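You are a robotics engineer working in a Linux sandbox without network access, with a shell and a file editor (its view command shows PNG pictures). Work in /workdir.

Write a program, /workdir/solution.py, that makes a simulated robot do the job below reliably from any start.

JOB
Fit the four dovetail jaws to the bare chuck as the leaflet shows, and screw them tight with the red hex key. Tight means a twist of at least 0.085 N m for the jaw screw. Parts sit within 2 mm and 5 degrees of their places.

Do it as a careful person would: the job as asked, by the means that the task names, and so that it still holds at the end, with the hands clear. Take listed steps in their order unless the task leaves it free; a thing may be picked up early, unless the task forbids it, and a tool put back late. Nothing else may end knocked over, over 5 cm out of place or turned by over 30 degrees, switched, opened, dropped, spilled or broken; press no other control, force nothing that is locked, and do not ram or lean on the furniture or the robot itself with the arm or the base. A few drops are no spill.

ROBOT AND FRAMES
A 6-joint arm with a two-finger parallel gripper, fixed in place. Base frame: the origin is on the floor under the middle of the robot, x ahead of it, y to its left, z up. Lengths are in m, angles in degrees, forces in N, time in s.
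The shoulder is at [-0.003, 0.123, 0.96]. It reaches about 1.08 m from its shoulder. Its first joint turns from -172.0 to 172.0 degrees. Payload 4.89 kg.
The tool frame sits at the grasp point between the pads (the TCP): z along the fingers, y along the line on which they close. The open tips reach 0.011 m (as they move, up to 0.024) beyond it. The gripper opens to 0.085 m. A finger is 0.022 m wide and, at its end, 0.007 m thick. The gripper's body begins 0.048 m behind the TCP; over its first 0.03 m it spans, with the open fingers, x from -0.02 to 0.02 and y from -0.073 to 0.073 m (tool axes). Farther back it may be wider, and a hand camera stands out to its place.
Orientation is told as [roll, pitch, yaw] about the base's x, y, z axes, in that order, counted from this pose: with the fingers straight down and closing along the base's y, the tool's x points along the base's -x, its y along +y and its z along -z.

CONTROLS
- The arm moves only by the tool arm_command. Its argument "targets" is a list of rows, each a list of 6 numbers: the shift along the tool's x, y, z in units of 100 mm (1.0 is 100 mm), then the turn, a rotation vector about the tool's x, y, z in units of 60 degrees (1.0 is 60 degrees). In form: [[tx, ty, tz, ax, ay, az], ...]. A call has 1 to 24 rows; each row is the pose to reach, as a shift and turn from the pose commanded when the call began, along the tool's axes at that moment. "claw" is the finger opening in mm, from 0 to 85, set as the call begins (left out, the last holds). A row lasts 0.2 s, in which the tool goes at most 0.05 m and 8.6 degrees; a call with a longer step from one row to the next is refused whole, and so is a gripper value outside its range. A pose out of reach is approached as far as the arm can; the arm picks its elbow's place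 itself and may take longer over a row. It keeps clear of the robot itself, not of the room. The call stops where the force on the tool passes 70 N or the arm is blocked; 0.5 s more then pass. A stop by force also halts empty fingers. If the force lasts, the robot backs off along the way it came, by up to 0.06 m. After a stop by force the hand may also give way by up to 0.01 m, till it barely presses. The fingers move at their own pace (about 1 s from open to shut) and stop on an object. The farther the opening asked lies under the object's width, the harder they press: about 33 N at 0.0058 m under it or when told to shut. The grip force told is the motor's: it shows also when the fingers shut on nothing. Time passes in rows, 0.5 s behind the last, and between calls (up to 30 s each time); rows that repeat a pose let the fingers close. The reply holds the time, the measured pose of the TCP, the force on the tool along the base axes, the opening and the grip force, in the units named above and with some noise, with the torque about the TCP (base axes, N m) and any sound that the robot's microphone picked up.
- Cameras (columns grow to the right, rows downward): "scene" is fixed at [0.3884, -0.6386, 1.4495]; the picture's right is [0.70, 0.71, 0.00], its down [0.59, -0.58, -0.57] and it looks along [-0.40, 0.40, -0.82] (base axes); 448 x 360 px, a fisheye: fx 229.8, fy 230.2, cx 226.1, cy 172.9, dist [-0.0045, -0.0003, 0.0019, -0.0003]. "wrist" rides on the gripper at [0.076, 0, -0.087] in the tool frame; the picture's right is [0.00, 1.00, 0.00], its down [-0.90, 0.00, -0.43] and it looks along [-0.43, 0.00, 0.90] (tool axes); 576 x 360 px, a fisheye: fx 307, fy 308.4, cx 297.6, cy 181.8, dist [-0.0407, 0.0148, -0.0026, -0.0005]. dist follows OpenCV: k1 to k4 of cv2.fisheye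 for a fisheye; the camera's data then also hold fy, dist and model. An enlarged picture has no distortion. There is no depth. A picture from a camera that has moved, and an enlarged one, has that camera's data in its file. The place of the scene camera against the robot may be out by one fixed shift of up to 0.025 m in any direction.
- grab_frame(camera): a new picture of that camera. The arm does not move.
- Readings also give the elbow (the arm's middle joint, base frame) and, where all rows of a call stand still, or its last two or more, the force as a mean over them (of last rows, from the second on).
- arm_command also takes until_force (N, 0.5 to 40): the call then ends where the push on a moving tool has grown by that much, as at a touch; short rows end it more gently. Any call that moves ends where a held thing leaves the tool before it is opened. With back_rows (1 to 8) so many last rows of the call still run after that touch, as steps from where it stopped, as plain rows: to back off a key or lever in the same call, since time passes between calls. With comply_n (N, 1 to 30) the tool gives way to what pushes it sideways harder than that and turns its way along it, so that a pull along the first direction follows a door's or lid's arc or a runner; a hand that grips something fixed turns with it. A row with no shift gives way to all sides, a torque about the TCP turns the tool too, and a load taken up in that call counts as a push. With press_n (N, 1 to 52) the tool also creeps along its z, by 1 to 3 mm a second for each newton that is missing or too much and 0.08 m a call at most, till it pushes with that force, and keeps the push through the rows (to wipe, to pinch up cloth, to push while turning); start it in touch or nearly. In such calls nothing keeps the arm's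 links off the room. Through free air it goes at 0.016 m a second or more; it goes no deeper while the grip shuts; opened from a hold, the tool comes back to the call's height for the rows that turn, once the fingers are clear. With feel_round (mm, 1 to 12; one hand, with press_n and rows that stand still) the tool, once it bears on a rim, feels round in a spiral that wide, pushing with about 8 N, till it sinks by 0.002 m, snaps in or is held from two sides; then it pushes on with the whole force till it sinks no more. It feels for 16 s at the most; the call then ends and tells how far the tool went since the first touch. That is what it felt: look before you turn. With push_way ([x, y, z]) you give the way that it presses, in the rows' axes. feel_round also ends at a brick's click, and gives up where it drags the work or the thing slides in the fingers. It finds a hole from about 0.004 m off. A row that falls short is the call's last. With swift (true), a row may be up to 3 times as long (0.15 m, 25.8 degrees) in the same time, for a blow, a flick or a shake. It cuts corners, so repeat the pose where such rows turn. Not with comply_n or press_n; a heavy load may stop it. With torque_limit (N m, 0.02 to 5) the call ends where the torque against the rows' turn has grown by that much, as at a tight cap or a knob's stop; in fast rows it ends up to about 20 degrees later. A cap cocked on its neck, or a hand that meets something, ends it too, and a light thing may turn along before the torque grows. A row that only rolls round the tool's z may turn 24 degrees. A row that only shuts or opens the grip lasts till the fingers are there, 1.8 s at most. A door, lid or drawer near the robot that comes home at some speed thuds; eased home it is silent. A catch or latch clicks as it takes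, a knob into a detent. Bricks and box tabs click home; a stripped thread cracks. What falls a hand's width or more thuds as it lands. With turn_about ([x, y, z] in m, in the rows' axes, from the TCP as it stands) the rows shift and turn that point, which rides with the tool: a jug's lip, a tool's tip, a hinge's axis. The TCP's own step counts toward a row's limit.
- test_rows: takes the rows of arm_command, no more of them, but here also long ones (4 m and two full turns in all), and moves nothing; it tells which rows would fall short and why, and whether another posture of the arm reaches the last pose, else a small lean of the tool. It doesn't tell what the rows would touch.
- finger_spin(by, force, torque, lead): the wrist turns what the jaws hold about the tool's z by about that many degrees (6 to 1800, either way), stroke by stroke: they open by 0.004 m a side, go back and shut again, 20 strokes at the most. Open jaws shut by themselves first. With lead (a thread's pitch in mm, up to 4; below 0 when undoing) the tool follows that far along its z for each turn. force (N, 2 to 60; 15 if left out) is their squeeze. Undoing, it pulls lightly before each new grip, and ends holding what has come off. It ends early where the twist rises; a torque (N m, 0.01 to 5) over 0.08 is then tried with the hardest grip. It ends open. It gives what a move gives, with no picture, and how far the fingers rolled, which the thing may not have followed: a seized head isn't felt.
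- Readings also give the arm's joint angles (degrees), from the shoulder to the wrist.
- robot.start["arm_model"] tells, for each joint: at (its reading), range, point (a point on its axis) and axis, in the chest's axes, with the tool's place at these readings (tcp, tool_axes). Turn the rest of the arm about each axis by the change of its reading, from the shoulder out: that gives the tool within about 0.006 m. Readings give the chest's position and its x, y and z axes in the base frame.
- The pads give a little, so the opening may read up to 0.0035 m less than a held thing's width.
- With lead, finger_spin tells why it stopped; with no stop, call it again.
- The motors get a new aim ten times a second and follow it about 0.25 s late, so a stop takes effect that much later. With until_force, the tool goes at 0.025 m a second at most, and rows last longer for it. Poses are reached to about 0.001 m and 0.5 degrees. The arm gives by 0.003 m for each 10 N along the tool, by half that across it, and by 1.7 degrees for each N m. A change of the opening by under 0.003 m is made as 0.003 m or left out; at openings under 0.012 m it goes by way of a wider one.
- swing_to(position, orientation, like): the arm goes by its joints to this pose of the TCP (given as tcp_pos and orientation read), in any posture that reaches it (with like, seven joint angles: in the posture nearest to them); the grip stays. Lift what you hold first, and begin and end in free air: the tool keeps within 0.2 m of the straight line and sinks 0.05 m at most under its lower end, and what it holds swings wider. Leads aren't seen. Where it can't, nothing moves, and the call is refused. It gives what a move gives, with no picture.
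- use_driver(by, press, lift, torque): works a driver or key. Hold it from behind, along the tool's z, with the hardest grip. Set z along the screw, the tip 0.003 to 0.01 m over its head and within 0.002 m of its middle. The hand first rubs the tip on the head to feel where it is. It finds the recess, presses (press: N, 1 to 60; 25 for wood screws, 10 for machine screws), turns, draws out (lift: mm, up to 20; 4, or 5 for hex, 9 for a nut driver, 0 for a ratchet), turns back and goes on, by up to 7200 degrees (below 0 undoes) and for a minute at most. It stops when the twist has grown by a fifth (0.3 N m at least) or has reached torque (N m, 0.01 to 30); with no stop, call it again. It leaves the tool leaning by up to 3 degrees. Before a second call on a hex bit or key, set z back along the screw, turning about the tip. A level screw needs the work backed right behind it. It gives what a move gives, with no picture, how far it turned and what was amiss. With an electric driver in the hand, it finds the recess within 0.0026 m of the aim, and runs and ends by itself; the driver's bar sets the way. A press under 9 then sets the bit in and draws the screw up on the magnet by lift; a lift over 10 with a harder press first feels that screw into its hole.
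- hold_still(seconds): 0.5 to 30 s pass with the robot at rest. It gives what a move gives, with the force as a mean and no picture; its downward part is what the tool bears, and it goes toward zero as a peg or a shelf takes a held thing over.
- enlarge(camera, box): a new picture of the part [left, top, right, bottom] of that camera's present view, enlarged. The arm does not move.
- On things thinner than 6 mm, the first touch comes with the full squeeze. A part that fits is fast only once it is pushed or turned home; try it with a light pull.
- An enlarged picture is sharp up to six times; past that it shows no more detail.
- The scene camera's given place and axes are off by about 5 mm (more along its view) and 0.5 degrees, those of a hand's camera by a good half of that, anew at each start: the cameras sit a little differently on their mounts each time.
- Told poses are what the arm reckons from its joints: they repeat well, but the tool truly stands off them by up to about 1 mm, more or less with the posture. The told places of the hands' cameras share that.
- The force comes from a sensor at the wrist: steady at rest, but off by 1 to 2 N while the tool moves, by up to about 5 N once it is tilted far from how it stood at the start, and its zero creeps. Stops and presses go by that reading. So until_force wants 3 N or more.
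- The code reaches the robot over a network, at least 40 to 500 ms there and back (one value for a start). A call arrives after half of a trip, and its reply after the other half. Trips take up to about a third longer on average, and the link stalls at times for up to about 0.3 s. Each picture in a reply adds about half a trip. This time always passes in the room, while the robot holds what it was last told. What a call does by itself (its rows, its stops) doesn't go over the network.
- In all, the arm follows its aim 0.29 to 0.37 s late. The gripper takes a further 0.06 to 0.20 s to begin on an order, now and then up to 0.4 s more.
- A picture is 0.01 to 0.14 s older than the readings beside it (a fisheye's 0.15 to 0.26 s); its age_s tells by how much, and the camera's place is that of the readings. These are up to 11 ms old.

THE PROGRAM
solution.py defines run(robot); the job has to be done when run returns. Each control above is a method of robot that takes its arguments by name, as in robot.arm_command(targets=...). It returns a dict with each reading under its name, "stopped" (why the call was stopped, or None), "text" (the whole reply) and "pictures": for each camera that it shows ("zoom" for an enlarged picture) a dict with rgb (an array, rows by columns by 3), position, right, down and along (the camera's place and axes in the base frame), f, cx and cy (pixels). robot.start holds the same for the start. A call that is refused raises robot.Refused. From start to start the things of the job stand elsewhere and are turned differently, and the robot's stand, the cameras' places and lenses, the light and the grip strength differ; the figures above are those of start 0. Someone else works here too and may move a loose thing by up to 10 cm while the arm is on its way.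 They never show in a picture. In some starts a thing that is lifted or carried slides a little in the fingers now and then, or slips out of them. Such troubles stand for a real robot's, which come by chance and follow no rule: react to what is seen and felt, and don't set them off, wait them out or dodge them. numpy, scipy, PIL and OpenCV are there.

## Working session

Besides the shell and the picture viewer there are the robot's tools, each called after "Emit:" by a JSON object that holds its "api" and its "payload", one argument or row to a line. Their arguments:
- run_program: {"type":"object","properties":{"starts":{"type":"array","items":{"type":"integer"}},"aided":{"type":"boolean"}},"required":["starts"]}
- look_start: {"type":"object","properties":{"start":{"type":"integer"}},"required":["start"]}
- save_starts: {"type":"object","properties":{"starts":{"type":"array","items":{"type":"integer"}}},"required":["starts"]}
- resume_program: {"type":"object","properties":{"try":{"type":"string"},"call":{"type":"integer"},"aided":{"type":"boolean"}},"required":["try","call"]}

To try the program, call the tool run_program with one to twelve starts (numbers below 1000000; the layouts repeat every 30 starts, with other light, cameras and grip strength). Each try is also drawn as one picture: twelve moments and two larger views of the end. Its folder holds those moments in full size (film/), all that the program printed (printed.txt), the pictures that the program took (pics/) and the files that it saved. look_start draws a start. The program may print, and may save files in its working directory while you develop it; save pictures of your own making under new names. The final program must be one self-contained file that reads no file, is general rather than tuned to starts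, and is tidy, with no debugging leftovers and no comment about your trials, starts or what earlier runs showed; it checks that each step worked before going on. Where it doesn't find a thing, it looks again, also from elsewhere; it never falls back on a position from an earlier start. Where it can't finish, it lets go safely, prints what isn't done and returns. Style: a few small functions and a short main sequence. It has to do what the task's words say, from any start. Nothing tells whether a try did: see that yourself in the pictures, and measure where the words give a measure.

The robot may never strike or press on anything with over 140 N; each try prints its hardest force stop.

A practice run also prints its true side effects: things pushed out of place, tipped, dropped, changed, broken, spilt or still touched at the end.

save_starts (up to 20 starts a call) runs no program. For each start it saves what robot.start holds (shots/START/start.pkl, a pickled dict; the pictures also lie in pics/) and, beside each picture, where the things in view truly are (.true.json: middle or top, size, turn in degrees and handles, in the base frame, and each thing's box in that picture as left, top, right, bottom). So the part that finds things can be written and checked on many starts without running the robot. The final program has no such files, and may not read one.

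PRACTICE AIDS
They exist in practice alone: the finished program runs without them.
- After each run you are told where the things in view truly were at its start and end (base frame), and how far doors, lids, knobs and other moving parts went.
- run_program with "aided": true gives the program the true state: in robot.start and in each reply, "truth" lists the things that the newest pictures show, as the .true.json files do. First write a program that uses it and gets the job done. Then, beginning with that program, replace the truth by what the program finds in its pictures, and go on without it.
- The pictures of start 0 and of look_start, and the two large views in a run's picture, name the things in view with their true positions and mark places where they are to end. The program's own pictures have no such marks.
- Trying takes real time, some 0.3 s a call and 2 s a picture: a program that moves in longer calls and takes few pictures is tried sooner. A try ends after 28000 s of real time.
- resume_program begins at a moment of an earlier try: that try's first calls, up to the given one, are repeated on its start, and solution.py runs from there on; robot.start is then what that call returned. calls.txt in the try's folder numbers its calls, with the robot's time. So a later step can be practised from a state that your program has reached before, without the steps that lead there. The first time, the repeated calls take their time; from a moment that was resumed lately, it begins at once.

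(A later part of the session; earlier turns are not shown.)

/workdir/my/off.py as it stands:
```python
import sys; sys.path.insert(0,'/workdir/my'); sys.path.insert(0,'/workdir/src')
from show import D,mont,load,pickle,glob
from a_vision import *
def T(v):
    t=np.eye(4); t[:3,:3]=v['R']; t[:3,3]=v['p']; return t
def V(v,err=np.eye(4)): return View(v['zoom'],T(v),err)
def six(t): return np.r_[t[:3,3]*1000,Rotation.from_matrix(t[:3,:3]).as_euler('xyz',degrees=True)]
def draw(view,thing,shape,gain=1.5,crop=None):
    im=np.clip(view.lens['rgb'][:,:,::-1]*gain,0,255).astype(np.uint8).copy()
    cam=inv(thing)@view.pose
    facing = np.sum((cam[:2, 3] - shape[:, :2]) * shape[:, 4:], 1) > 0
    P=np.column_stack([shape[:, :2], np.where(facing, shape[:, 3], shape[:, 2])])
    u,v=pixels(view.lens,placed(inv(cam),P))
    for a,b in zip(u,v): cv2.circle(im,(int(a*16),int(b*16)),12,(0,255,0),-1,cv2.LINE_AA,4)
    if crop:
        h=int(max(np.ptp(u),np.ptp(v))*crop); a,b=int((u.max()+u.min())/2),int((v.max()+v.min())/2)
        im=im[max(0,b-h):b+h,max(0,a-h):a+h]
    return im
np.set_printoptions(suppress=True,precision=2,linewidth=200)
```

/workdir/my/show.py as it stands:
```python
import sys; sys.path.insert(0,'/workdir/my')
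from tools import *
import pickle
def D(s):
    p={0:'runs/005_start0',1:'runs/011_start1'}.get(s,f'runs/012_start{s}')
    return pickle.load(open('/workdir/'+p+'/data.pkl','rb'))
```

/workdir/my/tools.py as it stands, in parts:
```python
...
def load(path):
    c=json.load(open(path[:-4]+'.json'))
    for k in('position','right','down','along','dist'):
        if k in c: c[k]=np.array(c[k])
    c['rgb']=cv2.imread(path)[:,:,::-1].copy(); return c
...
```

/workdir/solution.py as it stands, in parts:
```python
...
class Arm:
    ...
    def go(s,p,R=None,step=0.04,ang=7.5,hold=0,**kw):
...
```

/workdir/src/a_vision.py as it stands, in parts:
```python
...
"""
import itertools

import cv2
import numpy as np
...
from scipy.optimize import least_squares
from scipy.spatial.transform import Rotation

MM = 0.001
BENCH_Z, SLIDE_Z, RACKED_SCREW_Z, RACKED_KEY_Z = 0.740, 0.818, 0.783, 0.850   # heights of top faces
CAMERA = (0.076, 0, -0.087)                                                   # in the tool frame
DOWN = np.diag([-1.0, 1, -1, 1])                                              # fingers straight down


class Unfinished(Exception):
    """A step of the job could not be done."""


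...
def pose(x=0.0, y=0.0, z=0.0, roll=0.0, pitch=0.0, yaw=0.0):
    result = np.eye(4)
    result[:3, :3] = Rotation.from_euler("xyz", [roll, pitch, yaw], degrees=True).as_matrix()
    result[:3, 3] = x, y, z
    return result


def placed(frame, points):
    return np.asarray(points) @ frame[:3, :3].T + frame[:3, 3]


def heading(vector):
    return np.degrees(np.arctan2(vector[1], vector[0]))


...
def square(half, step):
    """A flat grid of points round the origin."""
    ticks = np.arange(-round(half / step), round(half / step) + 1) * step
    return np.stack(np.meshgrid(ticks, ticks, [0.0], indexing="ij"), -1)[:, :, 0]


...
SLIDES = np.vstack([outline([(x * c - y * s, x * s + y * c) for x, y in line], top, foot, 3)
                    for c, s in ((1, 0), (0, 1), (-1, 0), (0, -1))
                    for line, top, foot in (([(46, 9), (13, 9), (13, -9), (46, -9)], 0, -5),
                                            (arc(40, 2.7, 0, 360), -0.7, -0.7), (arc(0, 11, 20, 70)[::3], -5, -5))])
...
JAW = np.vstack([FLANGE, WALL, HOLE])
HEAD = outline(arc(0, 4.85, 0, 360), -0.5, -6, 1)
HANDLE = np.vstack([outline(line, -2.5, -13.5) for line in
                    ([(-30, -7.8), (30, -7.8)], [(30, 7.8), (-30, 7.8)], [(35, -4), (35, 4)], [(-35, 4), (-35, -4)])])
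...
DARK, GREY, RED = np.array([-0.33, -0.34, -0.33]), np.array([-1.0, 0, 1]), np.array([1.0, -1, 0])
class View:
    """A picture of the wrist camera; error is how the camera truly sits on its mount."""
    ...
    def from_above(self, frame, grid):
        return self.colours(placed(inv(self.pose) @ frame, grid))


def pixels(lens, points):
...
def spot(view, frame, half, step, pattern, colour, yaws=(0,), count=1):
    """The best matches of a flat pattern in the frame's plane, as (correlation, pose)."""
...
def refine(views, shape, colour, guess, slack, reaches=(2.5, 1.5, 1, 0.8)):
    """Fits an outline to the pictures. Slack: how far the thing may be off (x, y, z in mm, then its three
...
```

View /workdir/my/v.png

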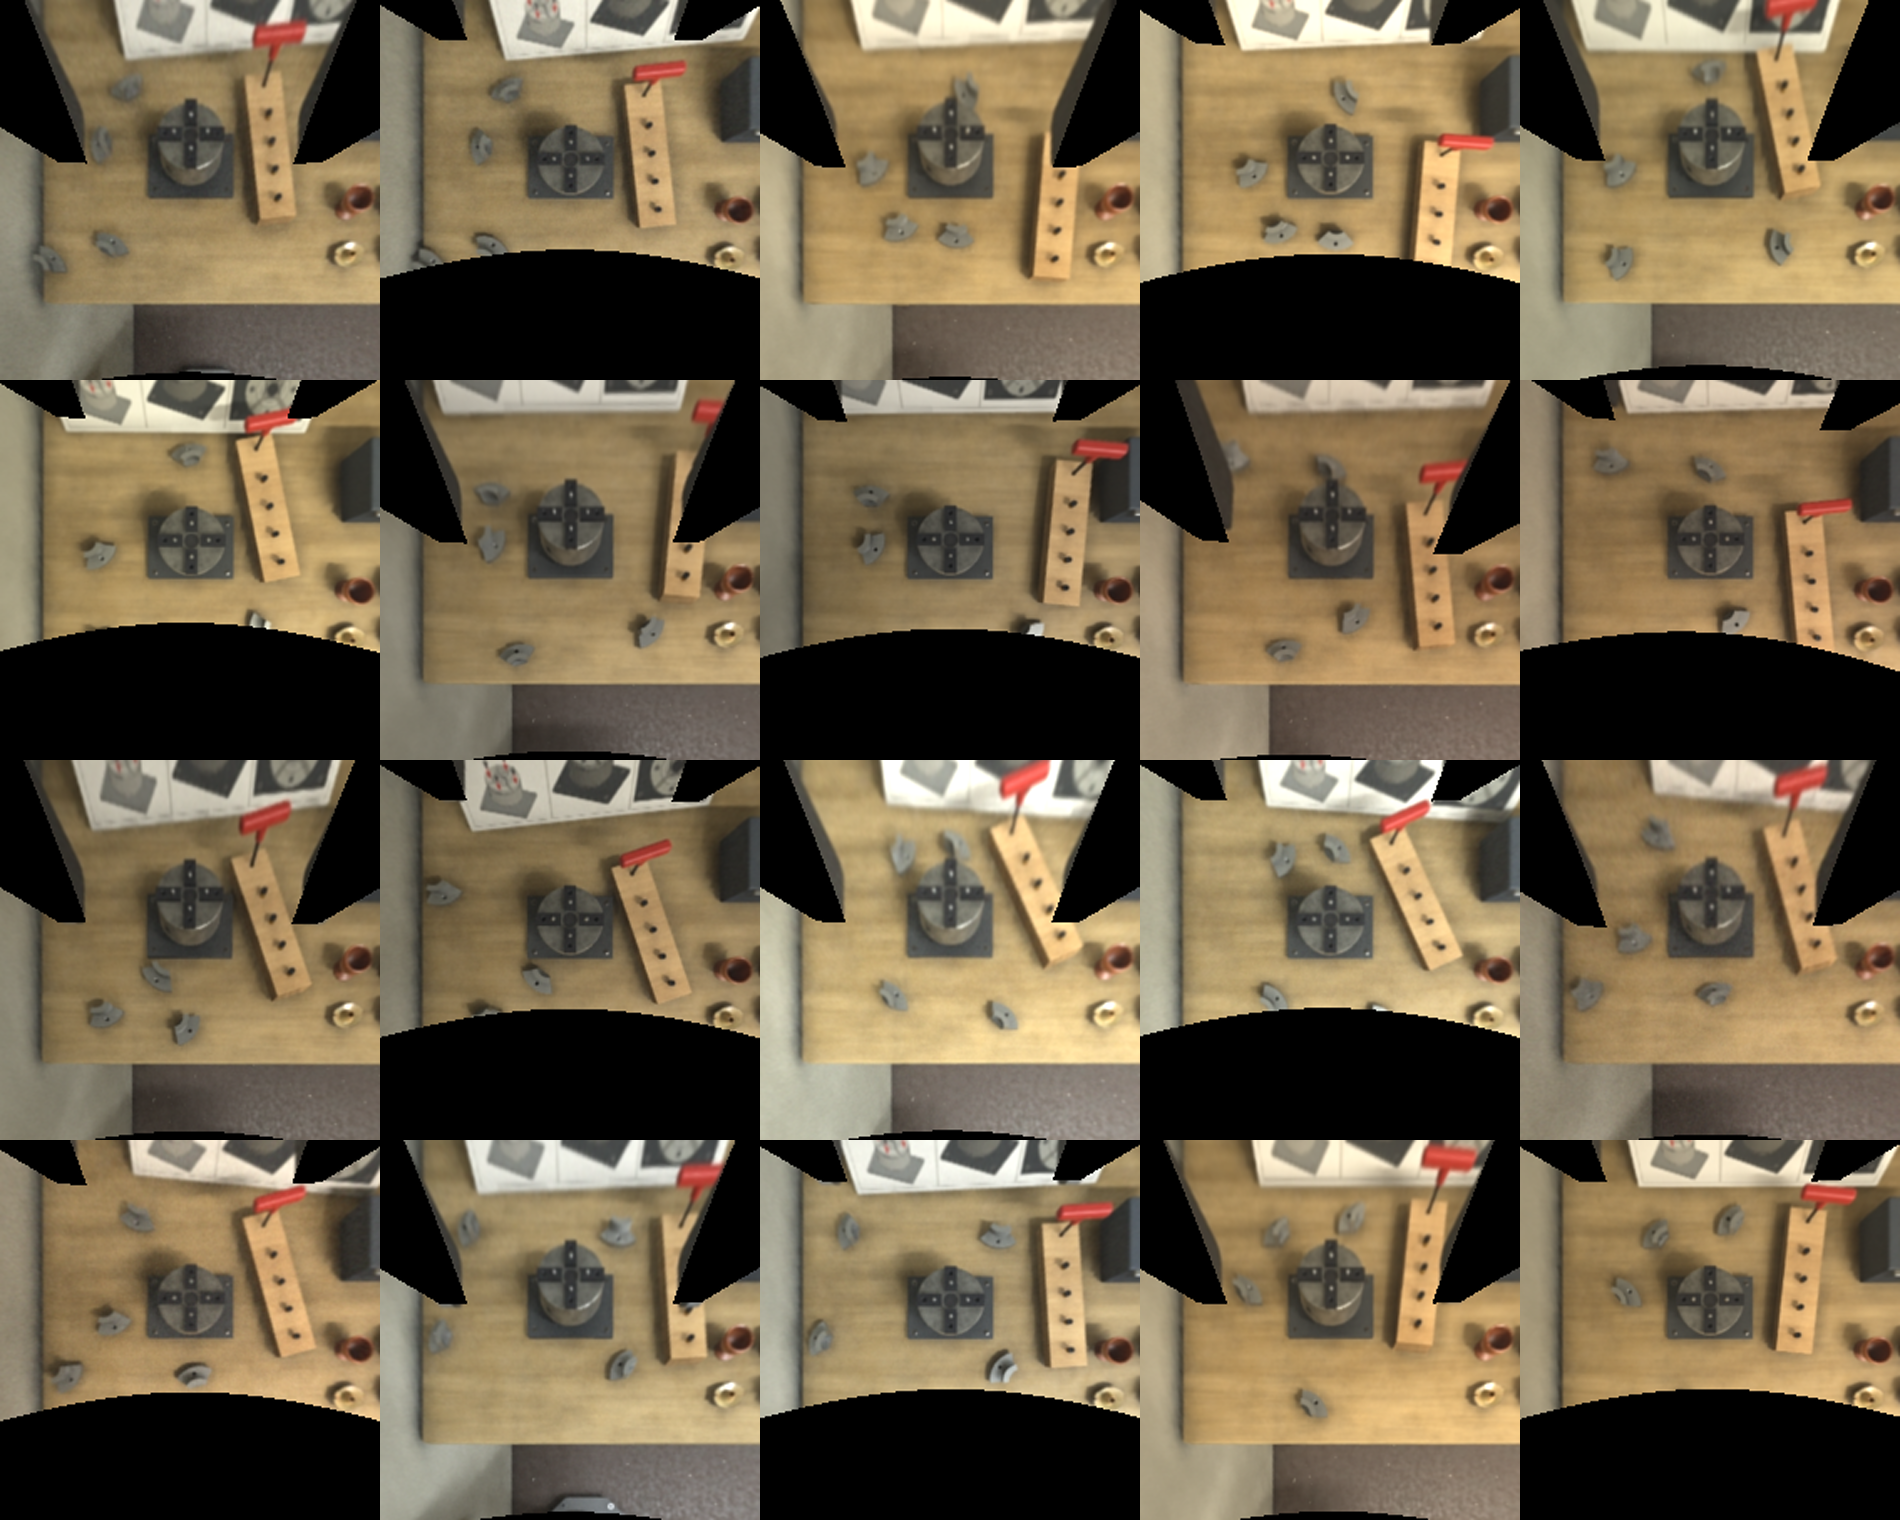

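```bash
cd /workdir; cat > src/b_job.py <<'E'


def read_jaw(view, near):
    """The jaw that stands on the bench near that place, or None."""
    fits = []
    for start in range(0, 360, 90):
        _, guess = spot(view, pose(*near[:2], BENCH_Z + 0.012), 0.06, 0.0015, jaw_pattern, GREY,
                        range(start, start + 90, 6))[0]
        fits.append(refine([view], JAW, None, guess @ pose(-0.0335, 0, -0.012), (5, 5, 0, 0, 0, 10), (4, 3, 2, 1.5, 1, 0.8)))
    jaw, share, _ = max(fits, key=lambda fit: fit[1])
    dbg("read_jaw", [round(f[1], 2) for f in fits], jaw)  #D
    return jaw if share > 0.55 else None


def middle(jaw):
    return placed(jaw, (0.0335, 0, 0.013))


# ---------------------------------------------------------------- moving

def posture(tool):
    """The arm's heading, the angle of its last joint and its stretch from shoulder to wrist."""
    wrist = placed(tool, (0, 0, -0.242)) - (0.06, 0, 0.96)
    swing = heading(wrist) - np.degrees(np.arcsin(0.133 / max(0.133, norm(wrist[:2]))))
    side = pose(yaw=swing)[:3, 1]
    outward = np.cross(tool[:3, 2], side)
    stretch = norm(wrist - 0.133 * side - 0.1 * outward / norm(outward))
    return swing, heading((-outward @ tool[:3, 0], outward @ tool[:3, 1])), stretch


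def raised(frame, height):
    return pose(z=height) @ frame


class Hand:
    def __init__(self, robot):
        self.robot, self.camera_error = robot, np.eye(4)
        self.note(robot.start)

    def note(self, reply):
        self.pose = pose(*reply["tcp_pos"], *reply["orientation"]) @ DOWN
        self.width = reply["grip_width"] / MM
        return reply

    def send(self, steps, **options):
        rows = [[*step[:3, 3] * 10, *Rotation.from_matrix(step[:3, :3]).as_rotvec(degrees=True) / 60] for step in steps]
        return self.note(self.robot.arm_command(targets=np.array(rows).tolist(), **options))["stopped"]

    def path(self, goal):
        """Steps along the straight line to the goal that turn the way the last joint can go."""
        (swing, twist, _), (end_swing, end_twist, _) = posture(self.pose), posture(goal)
        turn, shift = end_twist - end_swing - twist + swing, inv(self.pose) @ goal
        lean = Rotation.from_matrix((shift @ pose(yaw=-turn))[:3, :3]).as_rotvec()
        count = int(max(norm(shift[:3, 3]) / 0.04, (abs(turn) + np.degrees(norm(lean))) / 8)) + 1
        for share in np.arange(1, count + 1) / count:
            step = pose(*shift[:3, 3] * share, yaw=turn * share)
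            step[:3, :3] = Rotation.from_rotvec(lean * share).as_matrix() @ step[:3, :3]
            yield step

    def move(self, goal, within=4, **options):
        """Goes to the goal through free air, to so many mm."""
        for _ in range(4):
            steps = list(self.path(goal))[:20]
            stopped = self.send(steps + steps[-1:], **options)
            if stopped:
                raise Mishap(stopped)
            if distance(self.pose, goal) < within * MM:
                return
        if distance(self.pose, goal) > 4 * MM:
            raise Mishap("the arm fell short")

    def touch(self, goal, force=5):
        """Goes towards the goal; tells whether something was in the way."""
        return bool(self.send(list(self.path(goal)), until_force=force))

    def press(self, force, **options):
        return self.send([np.eye(4)] * 4, press_n=force, **options)

    def grip(self, opening):
        self.send([np.eye(4)], claw=opening)

    def look(self, at=None, half=0.05):
        """The whole picture, or an enlargement of what lies within half of a point."""
        if at is None:
            return View(self.robot.grab_frame(camera="wrist")["pictures"]["wrist"], self.pose, self.camera_error)
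        start = View(self.robot.start["pictures"]["wrist"], pose(*self.robot.start["tcp_pos"], *self.robot.start["orientation"]) @ DOWN, np.eye(4))
        point = placed(inv(start.told) @ start.tool @ inv(self.pose), at[:3])
        reach = np.clip(half / norm(point) * start.lens["f"], 48, 180)
        u, v = np.clip(pixels(start.lens, point), reach, np.array(start.image.shape[1::-1]) - reach)
        frame = [int(u - reach), int(v - reach), int(u + reach), int(v + reach)]
        return View(self.robot.enlarge(camera="wrist", box=frame)["pictures"]["zoom"], self.pose, self.camera_error)


def distance(a, b):
    """How far apart two poses are, at the worst of a few points 0.05 m from the origin."""
    points = np.vstack([np.zeros(3), 0.05 * np.eye(3)])
    return norm(placed(a, points) - placed(b, points), axis=1).max()


# ---------------------------------------------------------------- the workplace

def find_chuck(hand):
    """Looks round from above for the cross of dark slides; x points away from the robot."""
    x, y, _ = hand.pose[:3, 3]
    for ahead, yaw in itertools.product((0, 0.15), (0, 35, -35, 70, -70)):
        hand.move(pose(x + ahead, y, 1.15, yaw=yaw) @ DOWN, claw=85)
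        for score, guess in spot(hand.look(), pose(x, y, SLIDE_Z), 0.9, 0.003, cross_pattern, DARK, range(0, 90, 6), 2):
            if score > 0.66:
                view = hand.look(guess[:3, 3], 0.08)
                _, guess = spot(view, guess, 0.06, 0.001, cross_pattern, DARK, range(-6, 7, 2))[0]
                chuck, share, _ = refine([view], SLIDES, DARK, guess, (5, 5, 0, 0, 0, 3), (4, 2.5, 1.5, 1))
                dbg("find_chuck", score, share, chuck)  #D
                if share > 0.55:
                    return chuck @ pose(yaw=90 * round((heading(chuck[:, 3]) - heading(chuck[:, 0])) / 90))
    raise Mishap("the chuck is not to be seen")


def calibrate(hand, chuck):
    """Measures the chuck, and with it how the camera sits on the hand, from five sides."""
    views = []
    for x, y, z, yaw in ((-0.04, 0.06, 0.15, 0), (-0.04, -0.06, 0.15, 0), (0, 0, 0.06, 0), (0, 0, 0.06, -90), (0, 0, 0.06, 90)):
        hand.move(chuck @ pose(x, y, z, yaw=yaw) @ DOWN)
        views.append(hand.look(chuck[:3, 3], 0.07))
        if len(views) == 1:
            chuck = spot(views[0], chuck, 0.06, 0.001, cross_pattern, DARK, range(-4, 5))[0][1]
    chuck, share, error = refine(views, SLIDES, DARK, chuck, (5, 5, 0, 0, 0, 3, 3, 3, 4, 0.4, 0.4, 0.4), (9, 6, 4, 2.5, 1.5, 1, 0.8))
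    dbg("calibrate", share, chuck, error)  #D
    if share < 0.6:
        raise Mishap("the chuck could not be measured")
    hand.camera_error = error
    return chuck


class Bench:
    """What stands round the chuck. Its frame lies on the floor under the chuck."""

    def __init__(self, hand, chuck):
        self.hand, self.frame = hand, raised(chuck, -SLIDE_Z)
        self.jaws, self.key = [], None
        self.left, self.leaflet = 0.2, (0, 0.2)

    def overview(self, x, y=0.03):
        self.travel(self.frame @ pose(x, y, 1.10) @ DOWN, claw=85)
        return self.hand.look()

    def measure_limits(self, view):
        """Finds the bench's edge by the wall, and the foot of the leaflet."""
        grid = square(0.34, 0.004)
        x, y = grid[:, 0, 0], grid[0, :, 1]
        colours, seen = view.from_above(raised(self.frame, BENCH_Z), grid)
        wood = abs(colours @ GREY - np.median((colours @ GREY)[seen])) < 0.25
        self.left = y[np.cumsum(wood[abs(x) < 0.12].mean(0) - 0.5).argmax()]
        feet = x[np.cumsum(wood[:, abs(y) < 0.1] - 0.2, 0).argmax(0)]
        self.leaflet = theilslopes(feet, y[abs(y) < 0.1])[:2]
        dbg("limits", self.left, self.leaflet)  #D

    def find_jaws(self, view):
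        """Adds the loose jaws that this overview shows."""
        for score, guess in spot(view, self.frame @ pose(-0.04, 0.04, BENCH_Z + 0.013), 0.3, 0.003, jaw_pattern, GREY,
                                 range(0, 360, 15), 10):
            x, y, _ = placed(inv(self.frame), guess[:3, 3])
            free = (abs(x) > 0.065 or abs(y) > 0.085) and x < np.polyval(self.leaflet, y) - 0.005 and y < self.left
            if score > 0.5 and free and all(norm(middle(jaw) - guess[:3, 3]) > 0.025 for jaw in self.jaws):
                jaw = read_jaw(self.hand.look(guess[:3, 3]), guess[:3, 3])
                if jaw is not None and all(norm(middle(jaw) - middle(other)) > 0.02 for other in self.jaws):
                    self.jaws.append(jaw)

    def find_key(self, view):
        score, guess = spot(view, raised(self.frame, RACKED_KEY_Z - 0.005), 0.33, 0.003, handle_pattern, RED, range(0, 180, 6))[0]
        if score > 0.6:
            key = read_key(self.hand.look(guess[:3, 3], 0.06), guess[:3, 3])
            if key is not None:
                self.key = key @ pose(yaw=180 * (key[:3, 1] @ self.frame[:3, 0] > 0))     # y points along the rack

    def survey(self, jaws):
        """Looks from more and more places until the key and so many loose jaws are found."""
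        self.jaws, self.key = [], None
        for index, place in enumerate(((0, 0.03), (-0.18, 0.03), (-0.1, 0.14), (0, -0.12), (-0.2, -0.1))):
            view = self.overview(*place)
            if index == 0:
                self.measure_limits(view)
            if self.key is None:
                self.find_key(view)
            if len(self.jaws) < jaws:
                self.find_jaws(view)
            if len(self.jaws) >= jaws and self.key is not None:
                return

    def clearance(self, centres, radii, but=None):
        """The least distance of some balls from the wall, the leaflet and the things on the bench."""
        posts = [(self.frame, 0, 0, 0.053, 0.843), (self.frame, 0, 0, 0.093, 0.752)]
        for jaw in self.jaws:
            if jaw is not but:
                posts += [(jaw, 0.035, 0, 0.033, 0.751), (jaw, 0.024, 0.009, 0.011, 0.767), (jaw, 0.024, -0.009, 0.011, 0.767)]
        if self.key is not None and self.key is not but:
            posts += [(self.key, x, 0, 0.014, RACKED_KEY_Z) for x in (-0.024, 0, 0.024)]
            posts += [(self.key, 0, y, 0.034, 0.775) for y in np.arange(0, 0.21, 0.025)]
        x, y, z = placed(inv(self.frame), centres).T
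        gaps = [self.left + 0.02 - y, np.polyval(self.leaflet, y) + 0.36 * (z - BENCH_Z) - x]
        gaps += [np.maximum(norm(centres[:, :2] - placed(frame, (px, py, 0))[:2], axis=1) - radius, z - top)
                 for frame, px, py, radius, top in posts]
        return np.min(np.array(gaps) - radii)

    def awkwardness(self, tool, opening, but=None):
        """0 for a pose with room to spare, growing as it nears a limit; infinite past one."""
        balls = [(0, 0, -75, 38), (0, 0, -120, 40), (0, 0, -170, 45), (0, 0, -240, 60), (76, 0, -100, 30), (40, 0, -110, 30)]
        for side in (-1, 1):
            balls += [(x, side * (opening / 2 + 3.5), 19, 5) for x in (-7, 7)] + [(0, side * 45, -55, 22)]
            balls += [(0, side * (opening / 2 + 8), -2, 12), (0, side * (opening / 2 + 18), -25, 16)]
        balls = np.array(balls) * MM
        room = min(self.clearance(placed(at, balls[:, :3]), balls[:, 3], but) for at in (tool, tool @ pose(z=-LOOK)))
        _, twist, stretch = posture(tool)
        spare = 0.812 - max(stretch, posture(raised(tool, 0.05))[2], posture(raised(tool, 0.11))[2] - 0.005)
        if room < 0 or spare < 0 or abs(twist) > 160:
            return np.inf
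        return 10 * max(0, 1 - room / 0.015) ** 2 + 5 * max(0, 1 - spare / 0.015) ** 2 + abs(twist) / 300

    def inward(self, tool, height):
        """The nearest place above this pose where the hand can turn freely."""
        x, y, z = placed(inv(self.frame), tool[:3, 3])
        x, y = min(x, np.polyval(self.leaflet, y) - 0.07), min(y, self.left - 0.1)
        result = tool.copy()
        result[:3, 3] = placed(self.frame, (x, y, max(z, height)))
        result[:2, 3] *= min(1, 0.9 / norm(result[:2, 3]))
        return result

    def travel(self, goal, height=0.90, within=4, **options):
        """Goes up, across at this height at least, and down to the goal."""
        here = self.hand.pose
        for stop in (raised(here, max(0, height - 0.02 - here[2, 3])), self.inward(here, height), self.inward(goal, height),
                     raised(goal, max(0, height - 0.02 - goal[2, 3]))):
            if min(distance(stop, self.hand.pose), distance(stop, goal)) > 0.015:
                self.hand.move(stop, **options)
        self.hand.move(goal, within, **options)


def read_key(view, near):
    _, guess = spot(view, pose(*near[:2], RACKED_KEY_Z - 0.006), 0.06, 0.001, handle_pattern, RED, range(0, 180, 4))[0]
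    key, share, _ = refine([view], HANDLE, RED, raised(guess, 0.006), (5, 5, 0, 0, 0, 5), (4, 2.5, 1.5, 1))
    dbg("read_key", share, key)  #D
    return key if share > 0.5 else None


# ---------------------------------------------------------------- jaws

def jaw_grasps():
    """Tool poses on a jaw, with the opening, the width held and the lean: across its wall or by the wall's ends."""
    for (turn, opening, width), lean in itertools.product(((90, 24, 12.7), (-90, 24, 12.7), (0, 50, 37), (180, 50, 37)),
                                                          (0, -8, 8, -16, 16, -24, 24, -32, 32)):
        tips = pose(0.0238, 0, 0.0145 + 0.011 * np.sin(np.radians(abs(lean))), yaw=turn) @ DOWN @ pose(pitch=lean)
        yield Grasp(tips @ pose(z=-0.0243), opening, width, lean)


def fits_directly(grasp, seat):
    return grasp.lean == 0 and grasp.opening == 24 and abs(posture(seat @ grasp.pose)[1]) < 150


def plan_jaw(bench, seat, jaws):
    """The easiest jaw to take, the grasp on it and what that costs."""
    return min(((bench.awkwardness(jaw @ grasp.pose, grasp.opening, jaw) + abs(grasp.lean) / 8 + grasp.opening / 24
                 + 3 * (not fits_directly(grasp, seat)), jaw, grasp) for jaw in jaws for grasp in jaw_grasps()),
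               key=lambda plan: plan[0])


def take_jaw(hand, bench, seat):
    """Lifts a loose jaw; gives the grasp and the jaw's pose in the hand."""
    if not bench.jaws:
        raise Mishap("no loose jaw is to be seen")
    cost, jaw, grasp = plan_jaw(bench, seat, bench.jaws)
    dbg("plan", cost, jaw, grasp.opening, grasp.lean, posture(jaw @ grasp.pose))  #D
    if cost == np.inf:
        raise Mishap("no jaw can be reached")
    bench.travel(jaw @ grasp.pose @ pose(z=-LOOK), claw=grasp.opening + 15)
    bench.jaws = [other for other in bench.jaws if other is not jaw]
    seen = read_jaw(hand.look(middle(jaw)), middle(jaw))
    if seen is None or distance(seen, jaw) > 0.01:
        raise Mishap("the jaw is not where it was")
    hand.move(seen @ grasp.pose @ pose(z=-0.025), 0.6, claw=grasp.opening)
    if hand.touch(seen @ grasp.pose, 8):
        raise Mishap("the fingers met something")
    hand.grip(0)
    if abs(hand.width - grasp.width) > 3.5:
        raise Mishap("the fingers did not close on the jaw")
    held = inv(hand.pose) @ seen
    hand.move(raised(hand.pose, 0.1))
    return grasp, held


def held_jaw(hand, held):
    """Measures a jaw in the fingers by the edges that they leave in sight."""
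    x, y, _ = placed(held, JAW[:, :3]).T
    shape = JAW[(x > 0.013) | (abs(y) < 0.005)]
    view = hand.look(middle(hand.pose @ held), 0.045)
    jaw, share, _ = max((refine([view], shape, None, hand.pose @ held @ pose(yaw=yaw), (2, 3, 1, 1, 0.5, 5)) for yaw in (0, -4, 4)),
                        key=lambda fit: fit[1])
    dbg("held_jaw", share, inv(held) @ inv(hand.pose) @ jaw, jaw)  #D
    return inv(hand.pose) @ jaw if share > 0.5 else None


def park_jaw(hand, bench, seat, grasp, held):
    """Sets the held jaw down on a free patch of the bench, turned so that it can be fitted from there."""
    options = []
    for x, y, turn in itertools.product(np.arange(-0.2, 0.13, 0.04), np.arange(-0.08, 0.17, 0.04), (0, -60, 60)):
        jaw = bench.frame @ pose(x, y, BENCH_Z, yaw=heading((inv(bench.frame) @ seat)[:, 0]) + turn) @ pose(-0.0335)
        room = bench.clearance(middle(jaw)[None] - (0, 0, 0.01), 0.035)
        if room > 0.01:
            options.append((bench.awkwardness(jaw @ inv(held), grasp.opening) + abs(turn) / 100 - 50 * min(room, 0.04), jaw))
    _, jaw = min(options, key=lambda option: option[0])
    bench.travel(raised(jaw @ inv(held), 0.025))
    hand.touch(raised(jaw @ inv(held), -0.006))
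    hand.grip(grasp.opening)
    hand.move(raised(hand.pose, 0.06))
    bench.jaws.append(jaw)


def seat_jaw(hand, bench, seat, held):
    """Lowers the held jaw onto its slide and pin and presses it home; tells whether it went down."""
    for _ in range(3):
        bench.travel(raised(seat @ inv(held), 0.016), 0.87)
        held = held_jaw(hand, held)
        if held is None:
            return False
        home = seat @ inv(held)
        hand.move(raised(home, 0.008), 0.4)
        hand.touch(raised(home, -0.003), 4)
        dbg("touch", inv(home) @ hand.pose)  #D
        if hand.pose[2, 3] > home[2, 3] + 1.5 * MM:
            hand.press(12, feel_round=3)
            dbg("felt", inv(home) @ hand.pose)  #D
        hand.press(20)
        dbg("pressed", inv(home) @ hand.pose)  #D
        if hand.pose[2, 3] < home[2, 3] + 1.5 * MM:
            return True
        hand.move(raised(hand.pose, 0.016))
    return False


def jaw_is_seated(hand, seat):
    jaw, share, _ = refine([hand.look(middle(seat))], JAW, None, seat, (2, 2, 3, 3, 3, 3))
    dbg("seated", share, inv(seat) @ jaw)  #D
    return share > 0.5 and distance(jaw, seat) < 2.5 * MM


def fit_jaw(hand, bench, seat):
    grasp, held = take_jaw(hand, bench, seat)
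    while not fits_directly(grasp, seat):
        park_jaw(hand, bench, seat, grasp, held)
        grasp, held = take_jaw(hand, bench, seat)
    measured = held_jaw(hand, held)
    held = held if measured is None else measured
    if not seat_jaw(hand, bench, seat, held):
        park_jaw(hand, bench, seat, grasp, held)
        raise Mishap("the jaw did not go down")
    hand.grip(20)
    hand.move(raised(hand.pose, 0.07))
    if not jaw_is_seated(hand, seat):
        dbg("NOT SEATED")  #D


# ---------------------------------------------------------------- screws

def read_screw(view, guess, reach, slack):
    score, guess = spot(view, raised(guess, -0.002), reach + 0.009, 0.0005, head_pattern, DARK)[0]
    screw, share, _ = refine([view], HEAD, DARK, raised(guess, 0.002), slack, (2, 1.2, 0.8))
    dbg("read_screw", score, share, screw)  #D
    return screw if score > 0.6 and share > 0.5 else None


def set_screw(hand, bench, seat, index):
    hole = seat @ pose(0.040, 0, 0.011)
    # The pads sit outward of the screw, to pass the jaw's wall.
    aim = min((pose(yaw=turn) @ pose(side * 0.005, 0, 0.019) @ DOWN for turn, side in ((180, -1), (0, 1))),
              key=lambda grasp: abs(posture(hole @ grasp)[1]) + 60 * (grasp[0, 0] < 0))
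    held = inv(aim) @ pose(yaw=0)
    guess = bench.key @ pose(0, 0.0535 + 0.046 * (3 - index), RACKED_SCREW_Z - RACKED_KEY_Z, yaw=90 + 180 * (aim[0, 0] < 0))
    bench.travel(guess @ aim @ pose(z=-0.06), claw=20)
    screw = read_screw(hand.look(guess[:3, 3], 0.025), guess, 0.012, (3, 3))
    if screw is None:
        raise Mishap("the screw is not where it was")
    hand.move(screw @ aim @ pose(z=-0.012), 0.4)
    if hand.touch(screw @ aim, 8):
        raise Mishap("the fingers met something")
    hand.grip(0)
    if abs(hand.width - 9.7) > 2:
        raise Mishap("the fingers did not close on the screw")
    held = inv(hand.pose) @ screw
    held[1, 3] = 0
    hand.move(raised(hand.pose, 0.025))
    hand.look(placed(hand.pose, held[:3, 3]), 0.02)  #D
    entry = raised(hole, 0.018) @ inv(held)
    bench.travel(raised(entry, 0.004), 0.91, 0.4)
    hand.look(placed(hand.pose, held[:3, 3]), 0.02)  #D
    hand.touch(raised(entry, -0.011), 3)
    dbg("touch", inv(entry) @ hand.pose)  #D
    if hand.pose[2, 3] > entry[2, 3] - 0.006:
        hand.press(5, feel_round=2.5)
        dbg("felt", inv(entry) @ hand.pose)  #D
    hand.grip(17)
    hand.move(raised(hand.pose, 0.03))
    read_screw(hand.look(hole[:3, 3], 0.025), raised(hole, 0.010), 0.004, (2, 2, 2))


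# ---------------------------------------------------------------- key

def take_key(hand, bench):
    grasps = [pose(z=-0.008, yaw=turn) @ DOWN @ pose(roll=lean) for turn in (0, 180) for lean in (0, -2, 2, -4, 4, -6, 6, -8, 8)]
    costs = [bench.awkwardness(bench.key @ grasp, 30, bench.key) + 40 * np.arccos(-grasp[2, 2]) for grasp in grasps]
    grasp = grasps[np.argmin(costs)]
    dbg("key plan", np.array(costs), posture(bench.key @ grasp))  #D
    bench.travel(bench.key @ grasp @ pose(z=-0.07), 0.92, claw=45)
    key = read_key(hand.look(bench.key[:3, 3], 0.06), bench.key[:3, 3])
    if key is None:
        raise Mishap("the key is not where it was")
    bench.key = key = key @ pose(yaw=180 * (key[:3, 0] @ bench.key[:3, 0] < 0))
    hand.move(key @ grasp @ pose(z=-0.04), 0.5, claw=30)
    if hand.touch(key @ grasp, 8):
        raise Mishap("the fingers met something")
    hand.grip(0)
    if abs(hand.width - 15.6) > 2.5:
        raise Mishap("the fingers did not close on the key")
    home = hand.pose
    hand.move(raised(home, 0.05))
    return home


def tighten(hand, bench, seat):
    head = seat @ pose(0.040, 0, 0.021)
    above = pose(*head[:2, 3], head[2, 3] + 0.098 + 0.005, yaw=heading(bench.frame[:, 0]) + 90) @ DOWN
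    bench.travel(above, 0.975, 0.5)
    hand.look(head[:3, 3], 0.02)  #D
    for _ in range(5):
        reply = hand.note(hand.robot.use_driver(by=2000, press=10, lift=5, torque=0.15))
        if reply["stopped"]:
            break
        tip = placed(hand.pose, (0, 0, 0.098))
        hand.move(pose(*tip, yaw=heading(-hand.pose[:, 0])) @ DOWN @ pose(z=-0.098))
    hand.look(head[:3, 3], 0.02)  #D
    hand.move(hand.pose @ pose(z=-0.025))


def return_key(hand, bench, home):
    bench.travel(raised(home, 0.035), 0.975, 0.5)
    hand.look(placed(hand.pose, (0, 0, 0.1)), 0.02)  #D
    hand.touch(raised(home, -0.002), 4)
    dbg("key touch", inv(home) @ hand.pose)  #D
    if hand.pose[2, 3] > home[2, 3] + 0.004:
        hand.press(6, feel_round=4)
        dbg("key felt", inv(home) @ hand.pose)  #D
    hand.grip(30)
    hand.move(hand.pose @ pose(z=-0.06))


# ---------------------------------------------------------------- the job

def run(robot):
    hand = Hand(robot)
    chuck = calibrate(hand, find_chuck(hand))
    bench = Bench(hand, chuck)
    seats = [chuck @ pose(z=-0.003, yaw=yaw) for yaw in (-90, 90, 0, 180)]
    bench.survey(4)
    for index, seat in enumerate(seats):
        for _ in range(3):
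            try:
                fit_jaw(hand, bench, seat)
                break
            except Mishap as mishap:
                print("jaw", index, mishap)
                hand.grip(24)
                bench.survey(4 - index)
    bench.survey(0)
    for index, seat in enumerate(seats):
        try:
            set_screw(hand, bench, seat, index)
        except Mishap as mishap:
            print("screw", index, mishap)
            hand.grip(20)
            bench.survey(0)
    home = take_key(hand, bench)
    for seat in seats:
        tighten(hand, bench, seat)
    return_key(hand, bench, home)
    bench.overview(-0.1)
E
cat > src/z_debug.py <<'E'


# ================= development only
_LOG = open("log.txt", "w")
_T = [0.0, 0]


def _fmt(a):
    if isinstance(a, np.ndarray) and a.shape == (4, 4):
        return "<" + " ".join(f"{v:.1f}" for v in np.r_[a[:3, 3] * 1000, Rotation.from_matrix(a[:3, :3]).as_euler("xyz", degrees=True)]) + ">"
    if isinstance(a, (float, np.floating)):
        return f"{a:.3f}"
    if isinstance(a, (tuple, list, np.ndarray)):
        return "(" + " ".join(_fmt(v) for v in a) + ")"
    return str(a)


def dbg(*a):
    _LOG.write(f"## {_T[1]} t{_T[0]:.0f} " + " ".join(_fmt(v) for v in a) + "\n"); _LOG.flush()


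class _Spy:
    def __init__(s, r):
        s._r = r; s.start = r.start; s.Refused = r.Refused

    def __getattr__(s, name):
        def call(**kw):
            rep = getattr(s._r, name)(**kw); _T[1] += 1
            k = {a: b for a, b in kw.items() if a != "targets"}
            if "targets" in kw: k["n"] = len(kw["targets"])
            line = f"{_T[1]} {name[:3]} {k}"
            if "tcp_pos" in rep:
                _T[0] = rep["time"]
                line += f" t{rep['time']:.1f} p{rep['tcp_pos']} o{rep['orientation']} F{rep['wrist_force']} T{rep['wrist_torque']} w{rep['grip_width']} g{rep['grasp_force']} j6 {rep['joint angles'][-1]}"
                extra = [l for l in rep["text"].split("\n") if not l.startswith(("time", "tcp_pos", "orientation", "wrist_", "grip_w", "grasp_f", "joint", "elbow", "chest", "truth"))]
                if extra: line += " !! " + " | ".join(extra)
            elif rep.get("truth"):
                line += " " + "; ".join(f"{t['name'].split()[-1]} {t['centre']} y{t['yaw']} t{t['tilt']} z{t['foot_top_z']}" for t in rep["truth"]
                                        if "centre" in t and t["name"] in ("dovetail jaw", "jaw screw", "red hex key", "screw rack"))
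            _LOG.write(line + "\n"); _LOG.flush()
            return rep
        return call


_run = run


def run(robot):
    import traceback
    try:
        _run(_Spy(robot))
    except Exception:
        dbg(traceback.format_exc()); print(traceback.format_exc()[-600:])
E
python3 - <<'E'
s=open('/workdir/src/a_vision.py').read()
s=s.replace('''class Unfinished(Exception):
    """A step of the job could not be done."""
''','''LOOK = 0.11                                                                   # a last look is taken from this far back
Grasp = namedtuple("Grasp", "pose opening width lean")


class Mishap(Exception):
    """A step did not go as it should."""
''').replace("# fingers straight down\n\n\nLOOK","# fingers straight down\nLOOK")
s=s.replace("import itertools\n","import itertools\nfrom collections import namedtuple\n").replace("import Rotation\n","import Rotation\nfrom scipy.stats import theilslopes\n")
open('/workdir/src/a_vision.py','w').write(s)
E
cat > mk.sh <<'E'
#!/bin/bash
cd /workdir; cat src/a_vision.py src/b_job.py src/z_debug.py $1 > solution.py; python3 -c "import ast;ast.parse(open('solution.py').read())"
E
chmod +x mk.sh; ./mk.sh; cd my; cat > t6.py <<'E'
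from off import *
import os; os.chdir('/tmp')
exec(open('/workdir/solution.py').read())
CAL=pickle.load(open('/workdir/my/cal.pkl','rb'))
for s in CAL:
    ch,err=CAL[s]; d=D(s); b=Bench(None,ch)
    w=V([v for v in d if v['tag']=='overB'][0],err); b.measure_limits(w)
    tr={tuple(t['centre']):t for v in d for t in v['truth'] if t['name']=='dovetail jaw'}
    b.jaws=[pose(*t['centre'][:2],.74,yaw=t['yaw'])@pose(-.0335) for t in tr.values()]
    key=[t for v in d for t in v['truth'] if t['name']=='red hex key'][0]
    k=pose(*key['centre'][:2],.85,yaw=key['yaw']); b.key=k@pose(yaw=180*(k[:3,1]@ch[:3,0]>0))
    v=d[-1]; print(s,round(b.left,3),np.array(b.leaflet),'post',np.array(posture(T(v))),v['j'][0],v['j'][-1])
    for j in b.jaws:
        print('    ',six(inv(ch)@j@pose(.0335))[[0,1,5]].round(),[ (round(float(c),1),g.opening,g.lean) for c,_,g in (plan_jaw(b,ch@pose(z=-.003,yaw=y),[j]) for y in (-90,90,0))])
    grasps = [pose(z=-0.008, yaw=turn) @ DOWN @ pose(roll=lean) for turn in (0, 180) for lean in (0, -2, 2, -4, 4, -6, 6, -8, 8)]
    print('   key',np.array([b.awkwardness(b.key @ g, 30, b.key) + 40 * np.arccos(-g[2, 2]) for g in grasps]).round(1))
E
time python3 t6.py
```

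```text
1 0.264 [-0.09  0.2 ] post [-18.62 -18.52   0.54] -18.8 -18.6
     [ 35. 158.  86.] [(4.0, 24, 0), (1.0, 24, 0), (1.0, 24, 0)]
     [-169.  246.  -45.] [(11.0, 24, -32), (11.0, 24, -32), (11.0, 24, -32)]
     [-142.  140.  -28.] [(1.2, 24, 0), (1.4, 24, 0), (1.2, 24, 0)]
     [134. 110.  30.] [(1.4, 24, 0), (1.2, 24, 0), (1.2, 24, 0)]
   key [0.4 1.8 1.8 3.2 3.2 4.6 4.6 5.9 6.  0.2 1.6 1.6 3.  3.  4.4 4.4 5.8 5.8]
2 0.264 [-0.04  0.22] post [-22.88 -22.88   0.55] -23.0 -23.0
     [-115.   89. -158.] [(1.2, 24, 0), (4.2, 24, 0), (1.2, 24, 0)]
     [-129.   -9.  178.] [(5.1, 50, 0), (5.1, 50, 0), (5.1, 50, 0)]
     [121. -27. 119.] [(1.5, 24, 0), (2.0, 24, 0), (1.5, 24, 0)]
     [ -13.  137. -140.] [(1.2, 24, 0), (1.8, 24, 0), (1.2, 24, 0)]
   key [0.3 1.7 1.7 3.1 3.1 4.5 4.5 5.9 5.9 0.3 1.6 1.7 3.  3.  4.4 4.4 5.8 5.8]
3 0.264 [0.  0.2] post [-13.65 -13.45   0.72] -13.7 -13.5
     [-145. -121.  101.] [(1.5, 24, 0), (1.1, 24, 0), (1.1, 24, 0)]
     [-172.  157. -116.] [(1.1, 24, 0), (1.5, 24, 0), (1.1, 24, 0)]
     [162.   3.  14.] [(11.5, 24, -32), (11.5, 24, -32), (11.5, 24, -32)]
     [ -15.  159. -141.] [(1.2, 24, 0), (1.4, 24, 0), (1.2, 24, 0)]
   key [inf inf inf inf inf inf inf inf inf inf inf inf inf inf inf inf inf inf]
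5 0.264 [0.   0.24] post [-8.83 -8.83  0.63] -8.9 -8.9
     [  -2.  136. -119.] [(1.2, 24, 0), (1.4, 24, 0), (1.2, 24, 0)]
     [-194.   92.   15.] [(1.3, 24, 0), (1.3, 24, 0), (1.3, 24, 0)]
     [-155. -139. -131.] [(1.1, 24, 0), (1.5, 24, 0), (1.1, 24, 0)]
     [ 89. 138.  -2.] [(1.2, 24, 0), (1.4, 24, 0), (1.2, 24, 0)]
   key [0.3 1.7 1.7 3.1 3.1 4.5 4.5 5.9 5.9 0.3 1.7 1.7 3.1 3.1 4.5 4.5 5.9 5.9]
7 0.264 [0.   0.24] post [34.03 -7.77  0.62] 33.9 -7.9
     [-130.  -42. -139.] [(1.5, 24, 0), (1.7, 24, 0), (1.5, 24, 0)]
     [135.   3. -30.] [(9.5, 24, -8), (9.5, 24, -8), (9.5, 24, -8)]
     [-185.   81.   12.] [(1.3, 24, 0), (1.3, 24, 0), (1.3, 24, 0)]
     [ 148.  175. -169.] [(8.5, 50, -24), (8.5, 50, -24), (8.5, 50, -24)]
   key [0.3 1.7 1.7 3.1 3.1 4.5 4.5 5.9 5.9 0.3 1.7 1.7 3.  3.  4.4 4.4 5.8 5.8]
9 0.264 [-0.11  0.19] post [-8.95 -8.75  0.56] -9.1 -8.8
     [-183.    6. -125.] [(1.1, 24, 0), (1.5, 24, 0), (1.1, 24, 0)]
     [-161.  147. -157.] [(1.3, 24, 0), (1.3, 24, 0), (1.3, 24, 0)]
     [-94.  55. 143.] [(9.5, 50, -24), (9.5, 50, -24), (9.5, 50, -24)]
     [  58.  221. -162.] [(5.3, 24, -8), (5.3, 24, -8), (5.3, 24, -8)]
   key [0.4 1.8 1.8 3.2 3.2 4.6 4.6 6.  6.  0.2 1.6 1.6 3.  3.  4.4 4.4 5.8 5.8]
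10 0.268 [0.07 0.21] post [-20.02 -20.22   0.67] -20.1 -20.3
     [133. -10. -49.] [(4.5, 24, 0), (1.5, 24, 0), (1.5, 24, 0)]
     [-164.  -93.  -47.] [(1.2, 24, 0), (1.4, 24, 0), (1.2, 24, 0)]
     [-130.   98.  -52.] [(1.1, 24, 0), (1.5, 24, 0), (1.1, 24, 0)]
     [ 116.   81. -115.] [(1.1, 24, 0), (1.5, 24, 0), (1.1, 24, 0)]
   key [ 0.4  1.8  1.8  3.2  3.2  5.5  4.6 10.5  6.   0.2  1.6  1.6  3.   3.   4.4  5.3  5.8 10.2]
13 0.264 [0.09 0.23] post [-9.39 -9.39  0.6 ] -9.5 -9.4
     [ -31.  134. -158.] [(1.3, 24, 0), (4.3, 24, 0), (1.3, 24, 0)]
     [-125.  214. -128.] [(5.9, 24, -8), (5.9, 24, -8), (5.9, 24, -8)]
     [150.  91. 162.] [(1.4, 24, 0), (1.2, 24, 0), (1.2, 24, 0)]
     [-123.   -8.   16.] [(1.4, 24, 0), (1.3, 24, 0), (1.3, 24, 0)]
   key [0.4 1.8 1.8 3.2 3.2 4.6 4.6 6.  6.  0.2 1.6 1.6 3.  3.  4.4 4.4 5.8 5.8]
15 0.264 [-0.05  0.21] post [-26.06 -26.06   0.51] -26.2 -26.2
     [-58. 228.  71.] [(6.3, 50, -8), (6.3, 50, -8), (6.3, 50, -8)]
     [131. 179.  81.] [(4.1, 24, 0), (1.1, 24, 0), (1.1, 24, 0)]
     [121. -83. 174.] [(1.3, 24, 0), (4.3, 24, 0), (1.3, 24, 0)]
     [-109.  -91.   55.] [(4.0, 24, 0), (1.0, 24, 0), (1.0, 24, 0)]
   key [0.4 1.8 1.8 3.2 3.2 4.6 4.6 6.  6.  0.2 1.6 1.6 3.  3.  4.4 4.4 5.8 5.8]
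17 0.264 [0.   0.22] post [-12.94 -12.84   0.65] -13.0 -12.9
     [ 23. 145. -50.] [(1.1, 24, 0), (1.5, 24, 0), (1.1, 24, 0)]
     [125.  93.  51.] [(1.5, 24, 0), (1.1, 24, 0), (1.1, 24, 0)]
     [-177.   30.  -47.] [(1.1, 24, 0), (1.5, 24, 0), (1.1, 24, 0)]
     [150. -37.  53.] [(1.5, 24, 0), (4.5, 24, 0), (1.5, 24, 0)]
   key [0.3 1.7 1.7 3.4 3.1 8.1 4.5 inf 5.9 0.3 1.7 1.7 3.1 3.3 4.5 8.  5.9 inf]
real	0m4.662s
user	0m4.430s
sys	0m0.168s
```

Emit:
{"api": "run_program", "payload": {
  "starts": [5],
  "aided": true
}}

```text
start 5: the program ran to its end; ended at 912 s after 402 calls; force stops 0; side effects: none; picture: runs/013_start5/film.png
truly, at the start (base frame, m): dovetail jaw middle [0.779, 0.361, 0.753], turned -119.0 degrees; dovetail jaw middle [0.587, 0.317, 0.753], turned 15.0 degrees; dovetail jaw middle [0.626, 0.086, 0.753], turned -131.0 degrees; dovetail jaw middle [0.87, 0.363, 0.753], turned -2.0 degrees; miniature volcano bowl middle [0.62, -0.05, 0.751], turned -70.0 degrees; screw rack middle [0.801, 0.029, 0.758], turned -95.0 degrees; cherry egg cup middle [0.705, -0.05, 0.76], turned -90.0 degrees
truly, at the end (base frame, m): dovetail jaw middle [1.018, 0.472, 0.753], turned -50.0 degrees; dovetail jaw middle [0.944, 0.266, 0.753], turned -61.0 degrees; dovetail jaw middle [0.78, 0.192, 0.829], turned -90.0 degrees; dovetail jaw middle [1.008, 0.121, 0.754], turned 128.0 degrees; jaw screw middle [0.704, 0.386, 0.744], turned 67.0 degrees; jaw screw middle [0.819, 0.225, 0.827], turned 158.0 degrees; jaw screw middle [0.741, 0.225, 0.827], turned 166.0 degrees; screw rack middle [0.801, 0.029, 0.758], turned -95.0 degrees
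truly, parts that move: postal carton left bottom flap turns from 90 (shut) to 0 (open) degrees: 0 at the start, 0 to 0 on the way, 0 at the end; postal carton left wall turns from 90 (shut) to 0 (open) degrees: 2 at the start, 2 to 2 on the way, 2 at the end; postal carton front bottom flap turns from 90 (shut) to 0 (open) degrees: 0 at the start, 0 to 0 on the way, 0 at the end; postal carton left top flap turns from 90 (shut) to 0 (open) degrees: 0 at the start, 0 to 0 on the way, 0 at the end
jaw 2 the jaw did not go down
jaw 2 the arm fell short
jaw 2 the arm fell short
jaw 3 no loose jaw is to be seen
jaw 3 no loose jaw is to be seen
jaw 3 no loose jaw is to be seen
```

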